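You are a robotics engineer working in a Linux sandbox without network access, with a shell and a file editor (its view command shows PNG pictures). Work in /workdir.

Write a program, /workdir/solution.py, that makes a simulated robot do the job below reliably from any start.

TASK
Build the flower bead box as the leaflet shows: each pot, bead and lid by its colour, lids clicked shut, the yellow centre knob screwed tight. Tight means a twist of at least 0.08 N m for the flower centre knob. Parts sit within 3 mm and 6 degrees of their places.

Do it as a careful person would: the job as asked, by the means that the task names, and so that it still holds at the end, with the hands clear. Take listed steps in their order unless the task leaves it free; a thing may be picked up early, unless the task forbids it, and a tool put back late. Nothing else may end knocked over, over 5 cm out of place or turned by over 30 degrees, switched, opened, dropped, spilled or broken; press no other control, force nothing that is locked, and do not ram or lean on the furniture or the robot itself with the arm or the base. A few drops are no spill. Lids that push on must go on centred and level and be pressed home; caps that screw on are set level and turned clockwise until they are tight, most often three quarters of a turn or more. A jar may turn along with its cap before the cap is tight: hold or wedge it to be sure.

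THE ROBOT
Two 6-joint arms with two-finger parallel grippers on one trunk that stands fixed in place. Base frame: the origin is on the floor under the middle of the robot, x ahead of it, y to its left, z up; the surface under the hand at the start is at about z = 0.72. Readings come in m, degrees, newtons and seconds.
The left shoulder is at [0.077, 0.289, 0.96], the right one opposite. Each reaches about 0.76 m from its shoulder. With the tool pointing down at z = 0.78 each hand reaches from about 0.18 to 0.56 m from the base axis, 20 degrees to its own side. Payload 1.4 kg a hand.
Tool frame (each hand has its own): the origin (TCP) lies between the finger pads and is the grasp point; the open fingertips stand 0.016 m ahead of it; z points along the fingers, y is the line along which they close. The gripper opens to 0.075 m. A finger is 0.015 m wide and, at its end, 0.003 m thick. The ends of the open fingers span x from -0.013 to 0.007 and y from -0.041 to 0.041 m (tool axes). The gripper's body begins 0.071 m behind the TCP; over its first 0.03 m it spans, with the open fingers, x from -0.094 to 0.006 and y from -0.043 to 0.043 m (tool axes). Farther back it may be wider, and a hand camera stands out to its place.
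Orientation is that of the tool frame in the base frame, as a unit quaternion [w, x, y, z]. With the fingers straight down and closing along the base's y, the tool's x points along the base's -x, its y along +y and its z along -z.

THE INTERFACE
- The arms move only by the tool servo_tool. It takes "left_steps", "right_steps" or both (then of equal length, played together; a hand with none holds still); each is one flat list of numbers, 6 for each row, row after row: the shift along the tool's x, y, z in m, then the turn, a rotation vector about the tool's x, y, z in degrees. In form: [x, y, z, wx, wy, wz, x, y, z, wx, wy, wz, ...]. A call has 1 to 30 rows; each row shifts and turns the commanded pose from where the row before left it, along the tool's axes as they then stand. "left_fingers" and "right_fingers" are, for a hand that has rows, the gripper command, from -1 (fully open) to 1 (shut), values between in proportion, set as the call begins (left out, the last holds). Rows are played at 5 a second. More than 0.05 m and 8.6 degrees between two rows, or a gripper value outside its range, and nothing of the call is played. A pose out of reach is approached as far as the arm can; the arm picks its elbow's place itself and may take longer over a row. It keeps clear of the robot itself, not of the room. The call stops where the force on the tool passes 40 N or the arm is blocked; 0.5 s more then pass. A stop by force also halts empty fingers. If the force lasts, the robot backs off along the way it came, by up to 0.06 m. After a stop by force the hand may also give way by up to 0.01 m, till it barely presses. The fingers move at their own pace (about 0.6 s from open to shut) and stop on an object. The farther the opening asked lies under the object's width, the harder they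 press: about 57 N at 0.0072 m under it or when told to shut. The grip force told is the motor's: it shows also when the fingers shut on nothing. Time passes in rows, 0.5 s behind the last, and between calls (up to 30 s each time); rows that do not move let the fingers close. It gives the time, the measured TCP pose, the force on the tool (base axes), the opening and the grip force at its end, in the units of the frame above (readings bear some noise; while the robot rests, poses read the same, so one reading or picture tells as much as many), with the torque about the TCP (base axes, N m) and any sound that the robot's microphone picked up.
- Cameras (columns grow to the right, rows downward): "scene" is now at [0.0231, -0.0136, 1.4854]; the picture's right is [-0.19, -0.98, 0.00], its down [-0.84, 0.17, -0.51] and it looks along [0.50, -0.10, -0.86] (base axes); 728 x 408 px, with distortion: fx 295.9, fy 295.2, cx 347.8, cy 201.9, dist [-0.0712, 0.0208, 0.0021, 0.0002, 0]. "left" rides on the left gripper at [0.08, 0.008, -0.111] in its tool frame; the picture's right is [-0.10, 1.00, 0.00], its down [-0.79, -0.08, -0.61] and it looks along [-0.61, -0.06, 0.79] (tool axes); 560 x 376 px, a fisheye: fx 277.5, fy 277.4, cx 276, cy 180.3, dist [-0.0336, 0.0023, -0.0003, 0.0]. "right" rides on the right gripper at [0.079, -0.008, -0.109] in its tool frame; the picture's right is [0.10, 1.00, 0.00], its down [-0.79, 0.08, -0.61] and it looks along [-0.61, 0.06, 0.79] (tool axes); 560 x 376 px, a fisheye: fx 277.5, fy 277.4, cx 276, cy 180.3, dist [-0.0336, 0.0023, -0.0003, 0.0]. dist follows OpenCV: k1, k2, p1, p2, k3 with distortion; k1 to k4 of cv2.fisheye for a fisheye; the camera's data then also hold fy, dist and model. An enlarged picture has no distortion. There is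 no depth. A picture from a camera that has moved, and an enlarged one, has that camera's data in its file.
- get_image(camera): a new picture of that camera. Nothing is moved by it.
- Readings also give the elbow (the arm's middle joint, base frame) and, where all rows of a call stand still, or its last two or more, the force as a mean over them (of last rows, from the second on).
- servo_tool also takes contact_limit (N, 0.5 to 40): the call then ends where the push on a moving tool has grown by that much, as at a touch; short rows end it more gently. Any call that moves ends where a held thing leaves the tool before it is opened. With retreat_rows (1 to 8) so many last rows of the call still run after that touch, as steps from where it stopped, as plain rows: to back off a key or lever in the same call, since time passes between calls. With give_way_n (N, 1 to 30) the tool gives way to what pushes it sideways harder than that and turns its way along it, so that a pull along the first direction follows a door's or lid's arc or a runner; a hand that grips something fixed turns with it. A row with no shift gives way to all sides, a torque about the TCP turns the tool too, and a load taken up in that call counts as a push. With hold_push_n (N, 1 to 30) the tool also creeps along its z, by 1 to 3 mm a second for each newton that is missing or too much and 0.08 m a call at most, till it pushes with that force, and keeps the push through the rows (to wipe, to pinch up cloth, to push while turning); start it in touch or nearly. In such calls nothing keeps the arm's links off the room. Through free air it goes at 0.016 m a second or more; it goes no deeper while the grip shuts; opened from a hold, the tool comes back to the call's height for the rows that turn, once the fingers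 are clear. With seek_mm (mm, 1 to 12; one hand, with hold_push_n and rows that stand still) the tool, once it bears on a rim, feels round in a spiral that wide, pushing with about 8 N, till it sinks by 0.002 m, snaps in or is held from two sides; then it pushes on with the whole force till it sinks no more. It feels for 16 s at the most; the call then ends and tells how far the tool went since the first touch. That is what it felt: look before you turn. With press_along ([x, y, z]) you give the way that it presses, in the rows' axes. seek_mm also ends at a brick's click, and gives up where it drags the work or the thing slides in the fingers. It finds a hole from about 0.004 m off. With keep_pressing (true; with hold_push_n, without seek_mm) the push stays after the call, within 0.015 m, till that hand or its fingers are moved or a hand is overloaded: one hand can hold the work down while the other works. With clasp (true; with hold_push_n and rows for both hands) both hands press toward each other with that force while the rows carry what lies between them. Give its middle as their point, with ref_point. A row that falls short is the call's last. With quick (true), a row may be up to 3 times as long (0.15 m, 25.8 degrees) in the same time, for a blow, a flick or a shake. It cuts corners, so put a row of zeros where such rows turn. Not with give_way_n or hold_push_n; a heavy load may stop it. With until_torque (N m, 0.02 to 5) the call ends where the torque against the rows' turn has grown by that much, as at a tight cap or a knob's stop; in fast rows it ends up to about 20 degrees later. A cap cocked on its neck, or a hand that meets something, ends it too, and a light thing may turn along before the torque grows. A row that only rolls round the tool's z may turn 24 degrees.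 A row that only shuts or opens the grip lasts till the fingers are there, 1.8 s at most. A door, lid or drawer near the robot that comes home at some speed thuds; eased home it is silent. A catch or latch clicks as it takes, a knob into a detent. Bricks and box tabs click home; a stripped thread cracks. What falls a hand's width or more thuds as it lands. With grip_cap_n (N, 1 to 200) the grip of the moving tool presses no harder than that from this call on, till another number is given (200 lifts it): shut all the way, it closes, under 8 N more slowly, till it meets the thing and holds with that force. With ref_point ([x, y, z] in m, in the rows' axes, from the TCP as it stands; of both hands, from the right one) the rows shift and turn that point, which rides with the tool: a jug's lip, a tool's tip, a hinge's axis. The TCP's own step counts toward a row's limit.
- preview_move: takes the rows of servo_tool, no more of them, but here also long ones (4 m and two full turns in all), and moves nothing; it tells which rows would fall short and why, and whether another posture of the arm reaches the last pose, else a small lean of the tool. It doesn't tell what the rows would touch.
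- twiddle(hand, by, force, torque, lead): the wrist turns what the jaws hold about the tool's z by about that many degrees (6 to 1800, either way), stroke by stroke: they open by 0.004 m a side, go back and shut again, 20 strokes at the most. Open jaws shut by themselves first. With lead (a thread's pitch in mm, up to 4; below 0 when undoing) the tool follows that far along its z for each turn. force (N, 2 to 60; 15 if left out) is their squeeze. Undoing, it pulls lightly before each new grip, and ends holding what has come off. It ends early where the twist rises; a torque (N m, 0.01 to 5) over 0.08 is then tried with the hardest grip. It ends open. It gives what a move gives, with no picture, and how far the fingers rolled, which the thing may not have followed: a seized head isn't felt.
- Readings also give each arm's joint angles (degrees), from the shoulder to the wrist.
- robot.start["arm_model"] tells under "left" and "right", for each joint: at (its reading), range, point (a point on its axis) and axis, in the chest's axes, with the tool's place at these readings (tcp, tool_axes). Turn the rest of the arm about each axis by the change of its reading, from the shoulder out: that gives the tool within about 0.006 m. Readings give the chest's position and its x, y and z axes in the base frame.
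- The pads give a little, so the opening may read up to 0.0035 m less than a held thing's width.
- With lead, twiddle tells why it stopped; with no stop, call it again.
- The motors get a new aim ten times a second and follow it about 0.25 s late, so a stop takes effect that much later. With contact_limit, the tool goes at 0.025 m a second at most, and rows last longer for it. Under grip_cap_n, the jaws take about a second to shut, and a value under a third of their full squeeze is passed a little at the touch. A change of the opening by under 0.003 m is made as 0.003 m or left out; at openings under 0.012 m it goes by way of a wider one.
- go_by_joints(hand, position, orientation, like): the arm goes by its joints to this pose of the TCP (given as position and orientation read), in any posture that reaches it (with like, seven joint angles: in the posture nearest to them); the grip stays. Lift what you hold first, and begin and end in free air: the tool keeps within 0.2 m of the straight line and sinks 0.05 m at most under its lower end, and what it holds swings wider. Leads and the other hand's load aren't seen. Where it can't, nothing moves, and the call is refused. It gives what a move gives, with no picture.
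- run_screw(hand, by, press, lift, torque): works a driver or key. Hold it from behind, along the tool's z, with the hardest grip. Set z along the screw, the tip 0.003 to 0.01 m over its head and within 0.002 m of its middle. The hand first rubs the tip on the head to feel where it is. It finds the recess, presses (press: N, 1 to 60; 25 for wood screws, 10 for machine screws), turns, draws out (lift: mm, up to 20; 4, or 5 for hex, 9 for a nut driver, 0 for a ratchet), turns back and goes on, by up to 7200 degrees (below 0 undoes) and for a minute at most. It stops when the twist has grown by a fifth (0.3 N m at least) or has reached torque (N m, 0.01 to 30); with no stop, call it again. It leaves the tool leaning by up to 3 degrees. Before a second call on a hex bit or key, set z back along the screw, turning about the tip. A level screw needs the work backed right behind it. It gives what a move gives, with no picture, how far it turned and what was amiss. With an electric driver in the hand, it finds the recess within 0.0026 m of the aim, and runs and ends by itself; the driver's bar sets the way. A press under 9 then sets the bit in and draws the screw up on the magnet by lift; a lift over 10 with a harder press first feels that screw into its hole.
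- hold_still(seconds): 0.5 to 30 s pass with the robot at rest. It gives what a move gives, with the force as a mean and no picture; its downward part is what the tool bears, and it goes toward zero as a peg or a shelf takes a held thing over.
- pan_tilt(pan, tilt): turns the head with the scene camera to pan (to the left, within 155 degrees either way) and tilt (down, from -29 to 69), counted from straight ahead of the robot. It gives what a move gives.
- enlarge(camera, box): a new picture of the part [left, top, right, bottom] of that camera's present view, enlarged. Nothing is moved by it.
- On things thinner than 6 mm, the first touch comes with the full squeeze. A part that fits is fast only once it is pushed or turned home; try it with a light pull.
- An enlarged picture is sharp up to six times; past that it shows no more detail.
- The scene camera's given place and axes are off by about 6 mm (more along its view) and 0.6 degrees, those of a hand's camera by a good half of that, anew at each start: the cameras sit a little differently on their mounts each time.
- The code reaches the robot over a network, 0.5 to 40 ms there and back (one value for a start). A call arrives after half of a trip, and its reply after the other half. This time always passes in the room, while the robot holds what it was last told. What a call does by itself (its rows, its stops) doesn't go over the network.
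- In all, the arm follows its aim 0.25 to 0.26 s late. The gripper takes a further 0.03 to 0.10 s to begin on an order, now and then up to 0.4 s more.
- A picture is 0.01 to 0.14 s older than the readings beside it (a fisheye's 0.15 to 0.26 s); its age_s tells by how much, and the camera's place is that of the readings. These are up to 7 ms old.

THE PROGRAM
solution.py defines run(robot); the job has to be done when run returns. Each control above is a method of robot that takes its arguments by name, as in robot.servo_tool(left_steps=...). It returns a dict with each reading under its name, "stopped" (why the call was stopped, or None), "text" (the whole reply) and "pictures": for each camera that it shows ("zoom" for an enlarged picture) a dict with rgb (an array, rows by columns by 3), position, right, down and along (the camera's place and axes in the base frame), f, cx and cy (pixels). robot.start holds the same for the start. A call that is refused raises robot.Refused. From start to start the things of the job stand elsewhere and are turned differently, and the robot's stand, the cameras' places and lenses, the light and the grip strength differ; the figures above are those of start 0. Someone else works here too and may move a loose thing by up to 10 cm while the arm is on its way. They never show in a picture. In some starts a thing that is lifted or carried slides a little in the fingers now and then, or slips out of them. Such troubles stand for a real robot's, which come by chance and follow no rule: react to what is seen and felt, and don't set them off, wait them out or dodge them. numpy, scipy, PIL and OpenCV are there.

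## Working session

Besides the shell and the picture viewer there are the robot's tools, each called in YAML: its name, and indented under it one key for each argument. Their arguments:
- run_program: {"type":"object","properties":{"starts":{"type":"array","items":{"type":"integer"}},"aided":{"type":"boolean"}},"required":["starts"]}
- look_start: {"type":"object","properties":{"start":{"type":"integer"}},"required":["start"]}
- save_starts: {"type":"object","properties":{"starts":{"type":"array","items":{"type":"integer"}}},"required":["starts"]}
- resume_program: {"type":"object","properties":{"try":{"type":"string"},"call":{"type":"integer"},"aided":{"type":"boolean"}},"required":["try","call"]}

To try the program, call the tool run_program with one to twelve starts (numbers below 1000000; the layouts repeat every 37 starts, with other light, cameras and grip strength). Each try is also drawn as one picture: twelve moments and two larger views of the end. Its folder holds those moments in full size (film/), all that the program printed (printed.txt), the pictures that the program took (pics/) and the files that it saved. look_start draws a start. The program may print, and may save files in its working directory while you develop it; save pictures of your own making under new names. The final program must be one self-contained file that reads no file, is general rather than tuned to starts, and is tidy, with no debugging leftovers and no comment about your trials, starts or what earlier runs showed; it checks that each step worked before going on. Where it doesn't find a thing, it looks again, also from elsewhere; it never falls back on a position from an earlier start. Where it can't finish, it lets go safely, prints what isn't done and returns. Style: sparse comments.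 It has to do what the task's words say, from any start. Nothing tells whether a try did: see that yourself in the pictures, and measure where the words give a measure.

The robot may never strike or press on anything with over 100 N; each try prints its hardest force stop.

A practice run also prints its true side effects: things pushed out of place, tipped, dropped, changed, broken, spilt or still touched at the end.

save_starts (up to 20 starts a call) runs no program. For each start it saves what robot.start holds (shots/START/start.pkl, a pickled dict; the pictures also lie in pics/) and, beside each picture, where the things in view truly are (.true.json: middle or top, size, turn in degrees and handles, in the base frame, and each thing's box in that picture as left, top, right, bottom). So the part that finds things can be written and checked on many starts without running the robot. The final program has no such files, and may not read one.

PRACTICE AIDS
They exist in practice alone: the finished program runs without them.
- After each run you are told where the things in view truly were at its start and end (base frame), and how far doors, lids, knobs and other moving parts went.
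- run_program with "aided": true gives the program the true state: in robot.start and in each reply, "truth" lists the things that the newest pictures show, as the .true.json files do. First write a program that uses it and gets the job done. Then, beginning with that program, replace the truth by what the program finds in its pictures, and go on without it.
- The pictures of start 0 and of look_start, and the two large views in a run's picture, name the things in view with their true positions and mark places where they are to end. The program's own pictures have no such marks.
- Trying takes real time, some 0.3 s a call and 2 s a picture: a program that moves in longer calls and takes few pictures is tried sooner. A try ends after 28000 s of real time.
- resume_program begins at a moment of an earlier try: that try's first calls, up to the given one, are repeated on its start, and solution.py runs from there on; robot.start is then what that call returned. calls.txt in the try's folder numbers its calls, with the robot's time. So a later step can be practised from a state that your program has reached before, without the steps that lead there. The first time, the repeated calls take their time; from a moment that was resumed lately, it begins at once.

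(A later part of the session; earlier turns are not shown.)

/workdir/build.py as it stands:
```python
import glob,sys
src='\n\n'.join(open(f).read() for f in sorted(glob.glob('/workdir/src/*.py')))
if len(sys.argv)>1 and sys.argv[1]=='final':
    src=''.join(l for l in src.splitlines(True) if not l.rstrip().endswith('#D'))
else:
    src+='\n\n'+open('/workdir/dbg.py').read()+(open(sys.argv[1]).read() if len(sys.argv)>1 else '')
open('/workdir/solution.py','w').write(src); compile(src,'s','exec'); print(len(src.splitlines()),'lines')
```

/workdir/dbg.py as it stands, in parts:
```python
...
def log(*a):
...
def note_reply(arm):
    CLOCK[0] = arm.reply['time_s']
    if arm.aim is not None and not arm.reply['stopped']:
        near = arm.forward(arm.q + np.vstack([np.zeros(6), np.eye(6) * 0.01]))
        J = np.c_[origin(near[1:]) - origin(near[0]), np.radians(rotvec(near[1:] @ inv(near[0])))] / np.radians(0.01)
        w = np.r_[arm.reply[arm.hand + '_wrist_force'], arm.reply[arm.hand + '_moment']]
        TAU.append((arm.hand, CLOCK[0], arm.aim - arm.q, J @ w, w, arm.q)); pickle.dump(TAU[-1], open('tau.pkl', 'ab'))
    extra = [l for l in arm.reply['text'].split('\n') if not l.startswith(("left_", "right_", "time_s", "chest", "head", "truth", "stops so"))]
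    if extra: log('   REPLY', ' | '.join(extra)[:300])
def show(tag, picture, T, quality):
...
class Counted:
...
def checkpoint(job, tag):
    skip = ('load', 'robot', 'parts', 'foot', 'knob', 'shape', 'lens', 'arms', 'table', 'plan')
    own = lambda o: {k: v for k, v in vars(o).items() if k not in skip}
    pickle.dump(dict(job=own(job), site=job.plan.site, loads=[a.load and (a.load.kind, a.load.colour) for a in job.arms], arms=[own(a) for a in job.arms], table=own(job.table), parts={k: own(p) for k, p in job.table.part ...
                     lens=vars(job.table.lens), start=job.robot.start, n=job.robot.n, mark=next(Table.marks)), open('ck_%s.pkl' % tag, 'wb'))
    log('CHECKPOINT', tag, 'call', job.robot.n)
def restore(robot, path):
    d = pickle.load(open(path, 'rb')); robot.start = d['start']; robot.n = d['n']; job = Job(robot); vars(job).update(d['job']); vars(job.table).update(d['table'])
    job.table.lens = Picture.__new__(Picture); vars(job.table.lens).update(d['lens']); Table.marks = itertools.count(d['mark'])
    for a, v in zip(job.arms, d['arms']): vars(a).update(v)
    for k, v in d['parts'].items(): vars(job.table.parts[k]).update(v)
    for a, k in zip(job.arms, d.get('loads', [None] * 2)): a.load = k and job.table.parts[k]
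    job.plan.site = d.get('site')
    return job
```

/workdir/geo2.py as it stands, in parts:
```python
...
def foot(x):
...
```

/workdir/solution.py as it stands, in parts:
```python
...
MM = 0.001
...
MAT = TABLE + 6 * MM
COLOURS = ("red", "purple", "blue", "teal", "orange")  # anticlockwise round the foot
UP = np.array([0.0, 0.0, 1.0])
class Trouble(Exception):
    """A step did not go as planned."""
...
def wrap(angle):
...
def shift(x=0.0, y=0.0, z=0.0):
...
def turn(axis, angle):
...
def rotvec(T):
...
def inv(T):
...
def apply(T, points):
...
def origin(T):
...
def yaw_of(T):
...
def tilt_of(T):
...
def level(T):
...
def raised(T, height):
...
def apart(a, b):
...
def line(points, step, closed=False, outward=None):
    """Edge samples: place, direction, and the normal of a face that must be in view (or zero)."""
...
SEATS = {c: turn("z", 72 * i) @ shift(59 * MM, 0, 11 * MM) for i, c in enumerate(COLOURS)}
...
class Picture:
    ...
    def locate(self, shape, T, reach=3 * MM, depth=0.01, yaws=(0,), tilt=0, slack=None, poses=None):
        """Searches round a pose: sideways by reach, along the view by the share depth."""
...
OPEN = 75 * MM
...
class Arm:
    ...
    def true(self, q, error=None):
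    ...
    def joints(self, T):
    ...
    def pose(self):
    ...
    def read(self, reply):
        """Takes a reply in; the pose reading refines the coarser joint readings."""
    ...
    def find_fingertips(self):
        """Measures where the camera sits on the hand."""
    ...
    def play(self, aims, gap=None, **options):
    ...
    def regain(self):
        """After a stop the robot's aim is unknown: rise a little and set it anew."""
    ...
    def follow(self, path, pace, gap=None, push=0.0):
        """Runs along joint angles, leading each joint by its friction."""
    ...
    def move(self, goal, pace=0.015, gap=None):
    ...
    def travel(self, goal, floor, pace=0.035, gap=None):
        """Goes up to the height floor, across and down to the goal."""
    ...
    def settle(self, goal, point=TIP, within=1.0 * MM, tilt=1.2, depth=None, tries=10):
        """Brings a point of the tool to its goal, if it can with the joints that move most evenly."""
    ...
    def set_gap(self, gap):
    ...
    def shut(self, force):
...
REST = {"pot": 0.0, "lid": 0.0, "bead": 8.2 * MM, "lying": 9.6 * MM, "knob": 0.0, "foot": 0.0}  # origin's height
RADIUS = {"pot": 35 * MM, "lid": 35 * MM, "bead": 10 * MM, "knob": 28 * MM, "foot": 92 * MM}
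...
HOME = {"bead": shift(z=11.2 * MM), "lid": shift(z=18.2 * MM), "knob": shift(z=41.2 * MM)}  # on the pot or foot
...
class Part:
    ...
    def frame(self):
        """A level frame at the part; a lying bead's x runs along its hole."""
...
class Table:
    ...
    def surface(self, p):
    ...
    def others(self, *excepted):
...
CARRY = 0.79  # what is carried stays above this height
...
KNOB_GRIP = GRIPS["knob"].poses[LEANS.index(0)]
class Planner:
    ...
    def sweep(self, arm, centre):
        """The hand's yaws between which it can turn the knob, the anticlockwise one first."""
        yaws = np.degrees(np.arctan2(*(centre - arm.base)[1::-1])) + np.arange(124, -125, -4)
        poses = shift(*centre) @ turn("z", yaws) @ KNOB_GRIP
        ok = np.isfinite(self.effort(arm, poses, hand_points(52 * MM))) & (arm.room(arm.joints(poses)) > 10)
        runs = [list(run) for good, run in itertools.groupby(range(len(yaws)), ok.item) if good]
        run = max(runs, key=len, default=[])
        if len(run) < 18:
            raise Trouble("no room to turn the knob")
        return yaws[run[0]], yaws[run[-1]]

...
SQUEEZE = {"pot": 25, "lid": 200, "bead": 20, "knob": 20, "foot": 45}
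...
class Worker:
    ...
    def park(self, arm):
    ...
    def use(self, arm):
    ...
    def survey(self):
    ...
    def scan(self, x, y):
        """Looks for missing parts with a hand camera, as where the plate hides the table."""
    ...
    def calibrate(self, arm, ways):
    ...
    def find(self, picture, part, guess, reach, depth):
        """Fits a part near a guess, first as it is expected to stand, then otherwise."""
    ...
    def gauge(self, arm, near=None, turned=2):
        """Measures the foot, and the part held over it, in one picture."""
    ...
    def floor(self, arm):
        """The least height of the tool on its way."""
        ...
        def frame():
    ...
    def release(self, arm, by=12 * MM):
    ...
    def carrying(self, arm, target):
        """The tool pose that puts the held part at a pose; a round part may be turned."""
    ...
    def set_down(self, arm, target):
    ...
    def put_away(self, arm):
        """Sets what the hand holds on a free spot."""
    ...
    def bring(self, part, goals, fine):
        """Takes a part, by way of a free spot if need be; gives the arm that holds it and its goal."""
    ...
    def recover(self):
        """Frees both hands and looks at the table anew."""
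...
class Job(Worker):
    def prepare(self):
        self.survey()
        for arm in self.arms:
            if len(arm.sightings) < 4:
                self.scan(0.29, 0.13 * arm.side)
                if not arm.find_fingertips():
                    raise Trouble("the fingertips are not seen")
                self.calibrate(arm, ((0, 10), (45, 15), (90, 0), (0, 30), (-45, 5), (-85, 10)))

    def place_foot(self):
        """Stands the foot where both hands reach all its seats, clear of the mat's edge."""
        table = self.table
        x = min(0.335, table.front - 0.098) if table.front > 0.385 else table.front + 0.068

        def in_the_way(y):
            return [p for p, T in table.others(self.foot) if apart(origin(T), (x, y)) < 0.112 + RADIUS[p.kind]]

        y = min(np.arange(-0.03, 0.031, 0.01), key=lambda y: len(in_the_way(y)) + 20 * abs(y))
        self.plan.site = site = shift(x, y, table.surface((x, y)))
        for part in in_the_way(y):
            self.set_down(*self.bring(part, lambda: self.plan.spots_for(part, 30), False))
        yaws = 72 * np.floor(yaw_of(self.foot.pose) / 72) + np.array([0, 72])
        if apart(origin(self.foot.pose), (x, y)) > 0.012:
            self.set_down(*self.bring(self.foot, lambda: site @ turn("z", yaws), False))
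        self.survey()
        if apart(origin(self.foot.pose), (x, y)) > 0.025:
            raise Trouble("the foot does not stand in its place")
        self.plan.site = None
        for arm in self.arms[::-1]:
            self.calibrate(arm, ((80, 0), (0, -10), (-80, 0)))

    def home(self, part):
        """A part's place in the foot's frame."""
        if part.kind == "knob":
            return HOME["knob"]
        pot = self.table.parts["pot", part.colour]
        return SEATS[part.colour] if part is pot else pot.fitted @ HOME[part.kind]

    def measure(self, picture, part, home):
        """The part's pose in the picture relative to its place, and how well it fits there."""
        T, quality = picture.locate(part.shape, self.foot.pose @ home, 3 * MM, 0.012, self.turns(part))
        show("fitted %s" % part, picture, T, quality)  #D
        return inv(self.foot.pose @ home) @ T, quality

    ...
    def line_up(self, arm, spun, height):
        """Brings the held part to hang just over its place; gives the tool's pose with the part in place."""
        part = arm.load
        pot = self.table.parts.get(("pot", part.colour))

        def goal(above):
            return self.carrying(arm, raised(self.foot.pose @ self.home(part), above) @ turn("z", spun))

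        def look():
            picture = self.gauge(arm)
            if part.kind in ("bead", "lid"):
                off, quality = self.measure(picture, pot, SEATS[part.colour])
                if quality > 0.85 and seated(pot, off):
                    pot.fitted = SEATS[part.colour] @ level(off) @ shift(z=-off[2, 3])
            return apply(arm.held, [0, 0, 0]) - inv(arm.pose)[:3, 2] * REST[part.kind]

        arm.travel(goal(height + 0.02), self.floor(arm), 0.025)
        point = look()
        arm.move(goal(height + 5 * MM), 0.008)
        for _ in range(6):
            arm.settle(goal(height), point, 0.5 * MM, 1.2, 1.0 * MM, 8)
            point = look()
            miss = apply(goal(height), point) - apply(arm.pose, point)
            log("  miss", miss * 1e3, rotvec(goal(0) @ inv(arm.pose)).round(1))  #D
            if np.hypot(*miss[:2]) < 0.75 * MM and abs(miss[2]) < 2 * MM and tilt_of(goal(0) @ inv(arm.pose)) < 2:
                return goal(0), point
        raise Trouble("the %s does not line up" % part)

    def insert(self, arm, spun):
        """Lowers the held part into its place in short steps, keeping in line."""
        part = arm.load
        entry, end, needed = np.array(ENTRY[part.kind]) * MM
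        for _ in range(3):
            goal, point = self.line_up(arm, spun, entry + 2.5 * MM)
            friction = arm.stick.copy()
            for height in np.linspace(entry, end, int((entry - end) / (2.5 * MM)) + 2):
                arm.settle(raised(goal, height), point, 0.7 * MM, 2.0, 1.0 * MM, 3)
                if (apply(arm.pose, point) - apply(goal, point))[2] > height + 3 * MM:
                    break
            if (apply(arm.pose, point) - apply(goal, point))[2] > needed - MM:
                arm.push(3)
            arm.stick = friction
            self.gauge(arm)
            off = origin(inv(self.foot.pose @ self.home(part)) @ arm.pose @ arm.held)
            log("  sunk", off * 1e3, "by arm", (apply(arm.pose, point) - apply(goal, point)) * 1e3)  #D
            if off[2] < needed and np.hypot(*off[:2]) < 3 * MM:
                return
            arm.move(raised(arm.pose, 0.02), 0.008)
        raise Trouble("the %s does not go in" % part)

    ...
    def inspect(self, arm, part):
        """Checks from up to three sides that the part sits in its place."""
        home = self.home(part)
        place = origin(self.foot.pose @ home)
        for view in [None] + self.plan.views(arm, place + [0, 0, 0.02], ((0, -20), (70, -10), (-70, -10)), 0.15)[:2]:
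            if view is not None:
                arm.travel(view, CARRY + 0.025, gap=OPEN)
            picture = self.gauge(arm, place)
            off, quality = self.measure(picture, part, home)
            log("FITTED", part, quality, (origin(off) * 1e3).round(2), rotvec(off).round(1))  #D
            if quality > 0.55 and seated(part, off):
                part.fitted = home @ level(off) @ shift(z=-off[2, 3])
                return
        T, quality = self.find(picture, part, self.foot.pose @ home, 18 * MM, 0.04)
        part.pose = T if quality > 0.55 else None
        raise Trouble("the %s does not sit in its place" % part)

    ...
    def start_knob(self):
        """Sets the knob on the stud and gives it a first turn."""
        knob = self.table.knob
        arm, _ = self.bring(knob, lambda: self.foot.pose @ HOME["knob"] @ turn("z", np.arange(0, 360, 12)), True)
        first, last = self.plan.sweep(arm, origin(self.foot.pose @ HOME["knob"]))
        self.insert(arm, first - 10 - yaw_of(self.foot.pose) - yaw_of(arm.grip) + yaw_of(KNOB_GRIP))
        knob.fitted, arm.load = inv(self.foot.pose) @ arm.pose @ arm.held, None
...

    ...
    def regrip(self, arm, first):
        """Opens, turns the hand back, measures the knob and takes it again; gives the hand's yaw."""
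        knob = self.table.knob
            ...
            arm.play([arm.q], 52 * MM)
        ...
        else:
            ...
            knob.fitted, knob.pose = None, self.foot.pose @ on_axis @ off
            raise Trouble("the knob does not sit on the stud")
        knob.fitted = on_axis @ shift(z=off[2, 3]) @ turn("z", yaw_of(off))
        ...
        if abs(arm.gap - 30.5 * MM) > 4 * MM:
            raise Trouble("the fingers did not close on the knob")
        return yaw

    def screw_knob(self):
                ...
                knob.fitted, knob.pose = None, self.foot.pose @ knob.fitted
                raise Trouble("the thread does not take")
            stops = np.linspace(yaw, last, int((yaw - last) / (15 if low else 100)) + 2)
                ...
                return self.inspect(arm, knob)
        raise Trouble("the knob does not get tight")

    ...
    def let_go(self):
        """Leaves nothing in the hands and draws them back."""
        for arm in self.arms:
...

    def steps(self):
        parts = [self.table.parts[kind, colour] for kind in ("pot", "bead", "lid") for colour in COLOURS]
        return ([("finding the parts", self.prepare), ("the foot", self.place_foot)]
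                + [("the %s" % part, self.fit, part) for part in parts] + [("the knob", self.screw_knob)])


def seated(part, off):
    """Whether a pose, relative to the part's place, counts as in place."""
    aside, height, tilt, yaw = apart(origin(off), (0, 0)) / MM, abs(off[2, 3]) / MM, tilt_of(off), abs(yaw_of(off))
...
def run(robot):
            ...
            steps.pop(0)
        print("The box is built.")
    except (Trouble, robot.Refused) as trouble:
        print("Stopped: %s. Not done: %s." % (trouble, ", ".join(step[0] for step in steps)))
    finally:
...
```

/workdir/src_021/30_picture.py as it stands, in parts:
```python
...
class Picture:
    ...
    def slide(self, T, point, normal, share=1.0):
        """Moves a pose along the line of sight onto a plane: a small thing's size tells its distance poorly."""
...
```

```bash
cd /workdir && cat > src/80_steps.py <<'EOF'
# ---------------------------------------------------------------- the leaflet's steps

# Heights above a part's place, in mm: where it first meets the foot, how far it is lowered, and how far it must get.
ENTRY = {"pot": (6.5, 0.5, 4.5), "bead": (19.0, 12.0, 15.5), "lid": (5.8, 2.5, 4.6), "knob": (9.0, 6.0, 8.4)}
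PLAY = {"pot": 0.9 * MM, "bead": 1.0 * MM, "lid": 0.75 * MM, "knob": 0.75 * MM}  # how far out of line it may enter
TWIST = 0.18  # N m beyond the wrist's own friction; 0.08 is tight


def seated(part, off, slack=1):
    """Whether a pose, relative to the part's place, counts as in place."""
    aside, height, tilt, yaw = np.array([apart(origin(off), (0, 0)) / MM, abs(off[2, 3]) / MM,
                                         90 - abs(90 - tilt_of(off)), abs(yaw_of(off))]) / slack
    if part.kind == "bead":
        return aside < 3 and height < 3 and tilt < 15
    return aside < 2.6 and height < (3 if part.kind == "lid" else 2) and tilt < 2.5 and (yaw < 5 or part.kind == "knob")


class Job(Worker):
    def __init__(self, robot):
        super().__init__(robot)
        self.site = None  # where the foot was stood
        self.clicked = set()
        self.tight = False

    def prepare(self):
        self.survey()
        for arm in self.arms:
            if not arm.sightings:
                self.scan(0.29, 0.13 * arm.side)
                if not arm.find_fingertips():
                    raise Trouble("the fingertips are not seen")
                self.calibrate(arm, ((0, 10), (45, 15), (90, 0), (0, 30), (-45, 5), (-85, 10)))

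    def place_foot(self):
        """Stands the foot where both hands reach all its seats, clear of the mat's edge."""
        table = self.table
        x = min(0.335, table.front - 0.098) if table.front > 0.385 else table.front + 0.068

        def in_the_way(y):
            return [p for p, T in table.others(self.foot) if apart(origin(T), (x, y)) < 0.112 + RADIUS[p.kind]]

        y = min(np.arange(-0.03, 0.031, 0.01), key=lambda y: len(in_the_way(y)) + 20 * abs(y))
        self.plan.site = site = shift(x, y, table.surface((x, y)))
        for part in in_the_way(y):
            self.set_down(*self.bring(part, functools.partial(self.plan.spots_for, part, 30), False))
        if apart(origin(self.foot.pose), (x, y)) > 0.015:
            yaws = 72 * np.floor(yaw_of(self.foot.pose) / 72) + np.array([0, 72])
            self.set_down(*self.bring(self.foot, lambda: site @ turn("z", yaws), False))
            self.survey()
        if apart(origin(self.foot.pose), (x, y)) > 0.025:
            raise Trouble("the foot does not stand in its place")
        for arm in self.arms[::-1]:
            self.calibrate(arm, ((80, 0), (0, -10), (-80, 0)))
        self.site, self.plan.site = site, None

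    def home(self, part):
        """A part's place in the foot's frame."""
        if part.kind == "knob":
            return HOME["knob"]
        pot = self.table.parts["pot", part.colour]
        return SEATS[part.colour] if part is pot else pot.fitted @ HOME[part.kind]

    def measure(self, picture, part, home):
        """The part's pose in the picture relative to its place, and how well it fits there."""
        place = self.foot.pose @ home
        T, quality = picture.locate(part.shape, place, 3 * MM, 0.012, YAWS.get(part.kind, (-2, 2)))
        show("fitted %s" % part, picture, T, quality)  #D
        if part.kind == "bead":
            T = picture.slide(T, origin(place), UP)
        return inv(place) @ T, quality

    def check_pot(self, picture, pot):
        seat = SEATS[pot.colour]
        off, quality = self.measure(picture, pot, seat)
        if quality > 0.85 and seated(pot, off):
            pot.fitted = seat @ level(off) @ shift(z=-off[2, 3])
        elif quality > 0.85 and not seated(pot, off, 2):
            pot.fitted, pot.pose = None, self.foot.pose @ seat @ off
            raise Trouble("the %s has left its seat" % pot)

    def line_up(self, arm, spun, height):
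        """Brings the held part to hang just over its place; gives the tool's pose with the part in place."""
        part = arm.load

        def goal(above):
            return self.carrying(arm, raised(self.foot.pose @ self.home(part), above) @ turn("z", spun))

        def look():
            picture = self.gauge(arm)
            if part.kind in ("bead", "lid"):
                self.check_pot(picture, self.table.parts["pot", part.colour])
            return origin(arm.held) - inv(arm.pose)[:3, 2] * REST[part.kind]

        arm.travel(goal(height + 0.02), self.floor(arm), 0.025)
        point = look()
        arm.move(goal(height + 5 * MM), 0.008)
        for tries in range(6):
            arm.settle(goal(height), point, PLAY[part.kind] * 0.65, 1.2, 1.0 * MM, 8)
            point = look()
            miss = apply(goal(height), point) - apply(arm.pose, point)
            log("  miss", miss * 1e3, rotvec(goal(0) @ inv(arm.pose)).round(1))  #D
            worst = max(np.hypot(*miss[:2]) / PLAY[part.kind], abs(miss[2]) / (2 * MM),
                        tilt_of(goal(0) @ inv(arm.pose)) / (4 if part.kind == "bead" else 2))
            if worst < 1 + 0.1 * tries:
                return goal(0), point
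        raise Trouble("the %s does not line up" % part)

    def insert(self, arm, spun):
        """Lowers the held part into its place in short steps, keeping in line."""
        part = arm.load
        entry, end, needed = np.array(ENTRY[part.kind]) * MM
        for doubt in (1.6 * MM, -3.2 * MM, 1.6 * MM):
            goal, point = self.line_up(arm, spun, entry + (3.5 if part.kind == "bead" else 2.5) * MM)
            friction = arm.stick.copy()
            for height in np.linspace(entry, end, int((entry - end) / (2.5 * MM)) + 2):
                arm.settle(raised(goal, height), point, 0.7 * MM, 2.0, 1.0 * MM, 3)
                if (apply(arm.pose, point) - apply(goal, point))[2] > height + 3 * MM:
                    break
            if (apply(arm.pose, point) - apply(goal, point))[2] > needed - MM:
                arm.push(3)
            arm.stick = friction
            self.gauge(arm)
            off = origin(inv(self.foot.pose @ self.home(part)) @ arm.pose @ arm.held)
            log("  sunk", off * 1e3, "by arm", (apply(arm.pose, point) - apply(goal, point)) * 1e3)  #D
            if off[2] < needed and np.hypot(*off[:2]) < 3 * MM:
                return
            arm.move(raised(arm.pose, 0.02), 0.008)
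            if part.kind == "bead":  # its distance from the camera is the least sure
                arm.held = shift(*doubt * np.array([1, 0, -1.4])) @ arm.held
        raise Trouble("the %s does not go in" % part)

    def click(self, arm):
        """Sets the held lid on and pushes, harder and harder, until it is heard to snap in."""
        lid, before = arm.load, arm.snaps
        for _ in range(3):
            self.insert(arm, 0)
            try:
                for force in range(10, 35, 3):
                    if arm.snaps == before and lid not in self.clicked:
                        arm.push(force)
                        log("  press", force, arm.reply[arm.hand + "_wrist_force"], origin(inv(self.foot.pose @ self.home(lid)) @ arm.pose @ arm.held) * 1e3)  #D
                arm.play([arm.q] * 2)
            except Trouble:
                if arm.snaps == before:
                    raise
                arm.set_gap(arm.gap + 12 * MM)
                arm.regain()
            if arm.snaps > before or lid in self.clicked:
                return self.clicked.add(lid)
            arm.move(raised(arm.pose, 0.02), 0.008)
        raise Trouble("the %s does not click" % lid)

    def inspect(self, arm, part, from_here=True):
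        """Checks from up to three sides that the part sits in its place."""
        home = self.home(part)
        place = origin(self.foot.pose @ home)
        views = self.plan.views(arm, place + [0, 0, 0.02], ((0, -20), (70, -10), (-70, -10)), 0.15)[:2]
        for view in [None] * (from_here or not views) + views:
            if view is not None:
                self.use(arm)
                arm.travel(view, CARRY + 0.025, gap=OPEN)
            picture = self.gauge(arm, place)
            off, quality = self.measure(picture, part, home)
            log("FITTED", part, quality, (origin(off) * 1e3).round(2), rotvec(off).round(1))  #D
            if quality > 0.55 and seated(part, off):
                part.fitted = home @ level(off) @ shift(z=-off[2, 3])
                return True
        T, quality = self.find(picture, part, self.foot.pose @ home, 18 * MM, 0.04)
        part.pose = T if quality > 0.55 else None
        return False

    def fit(self, part):
        def goals():
            return self.foot.pose @ self.home(part) @ turn("z", np.arange(0, 360, 15 if part.kind == "bead" else 360))

        near = part.pose is not None and apart(origin(part.pose), origin(goals()[0])) < 8 * MM
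        if near and (part.kind != "lid" or part in self.clicked):
            if self.inspect(self.arms[int(part.pose[1, 3] < 0)], part, False):
                return
        arm, target = self.bring(part, goals, True)
        if part.kind == "lid":
            self.click(arm)
        else:
            self.insert(arm, yaw_of(inv(goals()[0]) @ target) if part.kind == "bead" else 0)
        self.release(arm, 4.5 * MM if part.kind == "bead" else 12 * MM)
        if not self.inspect(arm, part):
            raise Trouble("the %s does not sit in its place" % part)

    def start_knob(self):
        """Sets the knob on the stud and gives it a first turn."""
        knob = self.table.knob
        arm, _ = self.bring(knob, lambda: self.foot.pose @ HOME["knob"] @ turn("z", np.arange(0, 360, 12)), True)
        first, last = self.plan.sweep(arm, origin(self.foot.pose @ HOME["knob"]))
        self.insert(arm, first - 10 - yaw_of(self.foot.pose) - yaw_of(arm.grip) + yaw_of(KNOB_GRIP))
        knob.fitted, arm.load = inv(self.foot.pose) @ arm.pose @ arm.held, None
        arm.follow(self.arc(arm, first - 10, last), 0.035, push=3)

    def arc(self, arm, start, end, above=0.0):
        centre = origin(self.foot.pose @ shift(z=self.table.knob.fitted[2, 3] + above))
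        return arm.joints(shift(*centre) @ turn("z", np.linspace(start, end, int(abs(start - end) / 3) + 2)) @ KNOB_GRIP)

    def regrip(self, arm, first):
        """Opens, turns the hand back, measures the knob and takes it again; gives the hand's yaw."""
        knob = self.table.knob
        if apart(origin(arm.pose), origin(self.foot.pose)) < 0.01 and arm.pose[2, 3] < self.foot.pose[2, 3] + 0.075:
            arm.play([arm.q], 52 * MM)
            now = first - (first - yaw_of(arm.pose @ inv(KNOB_GRIP)) + 30) % 360 + 30
            arm.follow(np.vstack([arm.q, self.arc(arm, now, first - 15, 4 * MM)]), 0.038)
        else:
            self.use(arm)
            arm.travel(arm.true(self.arc(arm, first - 15, first - 15, 0.03)[0]), CARRY + 0.04, gap=52 * MM)
        picture = self.gauge(arm)
        on_axis = shift(z=knob.fitted[2, 3])
        off, quality = self.measure(picture, knob, on_axis)
        log("KNOB", quality, origin(on_axis @ off) * 1e3, tilt_of(off), yaw_of(self.foot.pose))  #D
        if quality < 0.55 or apart(origin(off), (0, 0)) > 3 * MM or tilt_of(off) > 4:
            knob.fitted, knob.pose = None, self.foot.pose @ on_axis @ off
            raise Trouble("the knob does not sit on the stud")
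        knob.fitted = on_axis @ shift(z=off[2, 3]) @ turn("z", yaw_of(off))
        yaw = first - (first - yaw_of(self.foot.pose @ knob.fitted)) % 36
        goal = arm.true(self.arc(arm, yaw, yaw)[0])
        arm.move(raised(goal, 1.5 * MM), 0.03)
        arm.settle(raised(goal, MM), within=1.6 * MM, tilt=2, tries=5)
        arm.shut(SQUEEZE["knob"])
        if abs(arm.gap - 30.5 * MM) > 4 * MM:
            raise Trouble("the fingers did not close on the knob")
        return yaw

    def stroke(self, arm, start, end, step, push, idle):
        """Turns the knob in steps until the twist rises over the idle one; tells whether it did."""
        stops = np.linspace(start, end, int((start - end) / step) + 2)
        for start, end in zip(stops, stops[1:]):
            arm.follow(self.arc(arm, start, end), 0.038, push=push)
            twist = arm.reply[arm.hand + "_moment"][2]
            log("  turn", arm.q[5].round(), (arm.aim - arm.q)[5].round(2), twist, arm.reply[arm.hand + "_wrist_force"])  #D
            if twist - np.median(idle) > TWIST:
                arm.play([arm.aim] * 5)
                log("  again", (arm.aim - arm.q)[5].round(2), arm.reply[arm.hand + "_moment"][2], np.median(idle))  #D
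                if arm.reply[arm.hand + "_moment"][2] - np.median(idle) > 0.85 * TWIST:
                    return True
            elif twist - np.median(idle) < TWIST / 2.5:
                idle.append(twist)
        return False

    def screw_knob(self):
        """Turns the knob down stroke by stroke, pressing harder if the foot turns along."""
        knob = self.table.knob
        if knob.fitted is None:
            self.start_knob()
        centre = origin(self.foot.pose @ HOME["knob"])
        arm = min(self.arms, key=lambda arm: apart(origin(arm.pose), centre) + 0.01 * (arm.side + 1))
        first, last = self.plan.sweep(arm, centre)
        idle, heights, push = [0.07], [], 3
        for _ in range(30):
            heading = yaw_of(self.foot.pose)
            yaw = self.regrip(arm, first)
            heights.append(knob.fitted[2, 3] - HOME["knob"][2, 3])
            low = heights[-1] < 1.3 * MM
            push = min(max(push + 3 * (abs(wrap(heading - yaw_of(self.foot.pose))) > 4), 5 * low), 14)
            if not low and len(heights) > 4 and heights[-5] - heights[-1] < 0.6 * MM:
                knob.fitted, knob.pose = None, self.foot.pose @ knob.fitted
                raise Trouble("the thread does not take")
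            if self.stroke(arm, yaw, last, 10 if low else 100, push, idle) and low:
                arm.play([arm.q] * 2, 52 * MM)
                arm.move(raised(arm.pose, 0.03), 0.01)
                self.tight = self.inspect(arm, knob)
                if self.tight:
                    return
                raise Trouble("the knob does not sit in its place")
        raise Trouble("the knob does not get tight")

    def undone(self):
        """What is left of the job, in the leaflet's order."""
        parts = [self.table.parts[kind, colour] for kind in ("pot", "bead", "lid") for colour in COLOURS]
        bare = all(part.fitted is None for part in parts)
        astray = self.site is None or bare and apart(origin(self.foot.pose), origin(self.site)) > 0.03
        return ([("finding the parts", self.prepare)] * (not all(arm.sightings for arm in self.arms))
                + [("the foot", self.place_foot)] * bool(astray)
                + [("the %s" % part, functools.partial(self.fit, part)) for part in parts if part.fitted is None]
                + [("the knob", self.screw_knob)] * (not self.tight))

    def build(self):
        failures, upset = collections.Counter(), False
        while self.undone():
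            name, step = self.undone()[0]
            log("STEP", name, "real", round(time.time() - T0), "cpu", round(time.process_time()))  #D
            try:
                self.plan.whim = 1.5 * max(failures[name] - 1, 0)
                self.recover() if upset else step()
                upset or checkpoint(self, name.replace(" ", ""))  #D
                upset = False
            except Trouble as trouble:
                print("Trouble with %s: %s" % (name, trouble))
                log("TROUBLE", trouble)  #D
                failures[name] += 1
                upset = True
                if failures[name] > 7:
                    raise

    def let_go(self):
        """Leaves nothing in the hands and draws them back."""
        for arm in self.arms:
            for action in (arm.regain, lambda: arm.load and self.put_away(arm),
                           lambda: arm.set_gap(arm.gap + 12 * MM), lambda: self.park(arm)):
                try:
                    action()
                except (Trouble, self.robot.Refused):
                    pass


def run(robot):
    job = Job(robot)
    try:
        job.build()
        print("The box is built.")
    except (Trouble, robot.Refused) as trouble:
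        print("Stopped: %s. Not done: %s." % (trouble, ", ".join(name for name, _ in job.undone())))
    finally:
        job.let_go()
EOF
cat > drv3.py <<'EOF'

RESUME = None
STRIP = True
T0 = time.time()
def strip_test(job):
    log('STRIP TEST')
    centre = origin(job.foot.pose @ HOME["knob"])
    arm = min(job.arms, key=lambda arm: apart(origin(arm.pose), centre))
    first, last = job.plan.sweep(arm, centre)
    yaw = job.regrip(arm, first)
    for k in range(22):
        arm.follow(job.arc(arm, yaw - 4 * k, yaw - 4 * k - 4), 0.038, push=14)
        arm.play([arm.aim] * 4)
        log("  strip", arm.q[5].round(1), (arm.aim - arm.q)[5].round(2), arm.reply[arm.hand + "_moment"][2], arm.reply[arm.hand + "_wrist_force"])
    arm.play([arm.q] * 2, 52 * MM)
    arm.move(raised(arm.pose, 0.03), 0.01)
    job.gauge(arm)
def run(robot):
    robot = Counted(robot)
    job = restore(robot, RESUME) if RESUME else Job(robot)
    try:
        job.build()
        print("The box is built.")
        if STRIP and int(origin(job.foot.pose)[1] * 1e6) % 2: strip_test(job)
    except (Trouble, robot.Refused) as trouble:
        print("Stopped: %s. Not done: %s." % (trouble, job.undone()[:1]))
    except Exception:
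        print(traceback.format_exc()[-900:]); log(traceback.format_exc())
    finally:
        log('END real', round(time.time() - T0), 'cpu', round(time.process_time()))
        job.let_go()
EOF
python3 - <<'EOF'
p='/workdir/dbg.py'; s=open(p).read()
s=s.replace("skip = ('load', 'robot', 'parts', 'foot', 'knob', 'shape', 'lens', 'arms', 'table', 'plan')","skip = ('load', 'robot', 'parts', 'foot', 'knob', 'shape', 'lens', 'arms', 'table', 'plan', 'clicked')")
s=s.replace("dict(job=own(job), site","dict(job=own(job), clicked=[p.colour for p in job.clicked], site")
s=s.replace("    job.plan.site = d.get('site')\n","    job.plan.site = d.get('site'); job.clicked = {job.table.parts['lid', c] for c in d.get('clicked', [])}\n")
open(p,'w').write(s)
EOF
python3 build.py drv3.py && python3 -c "import solution" && python3 -m pyflakes solution.py 2>/dev/null | head -20; cat t8.py | head -30
```

```text
1777 lines
from lib import *
import lib
lib.show=lambda *a:0
class Rb: pass
for s in map(int,sys.argv[1:]):
    rb=Rb(); rb.start=pickle.load(open(f'shots/{s}/start.pkl','rb')); job=Job(rb); t=job.table
    D=pickle.load(open(f'runs/012_start{s}/out.pkl','rb')); t.lens=Picture(D['full']); t.find_mat(t.lens)
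    pics=[Picture(D[i],t.lens.white) for i in range(3)]; print(t.find_foot(pics),origin(t.foot.pose))
    for p,T in t.find_loose(pics).items(): p.put(T)
    x=min(0.335,t.front-0.098) if t.front>0.385 else t.front+0.068
    site=shift(x,0,t.surface((x,0))); t0=time.time()
    T=job.plan.route(t.foot,site@turn('z',np.array([0,72])),False)[2]; t.foot.pose=T
    print([job.plan.sweep(a,origin(T@HOME['knob'])) for a in job.arms],[len(job.plan.views(a,origin(T@SEATS['red'])+[0,0,0.03],((0, -20), (70, -10), (-70, -10)), 0.15)) for a in job.arms])
    for c in COLOURS:
        p=t.parts['bead',c]
        if p.pose is None: continue
        keep=p.pose; p.pose=raised(keep,1.4*MM)@turn('z',np.random.uniform(0,180))@turn('y',90)
        w=raised(job.plan.spots_for(p,30),0.5*MM); w=np.vstack([w@turn('y',a) for a in (-TIP_UP,TIP_UP)])
        try: job.plan.route(p,w,False)
        except Trouble as e: print(e,origin(keep))
        p.pose=keep
    print(time.time()-t0)
```

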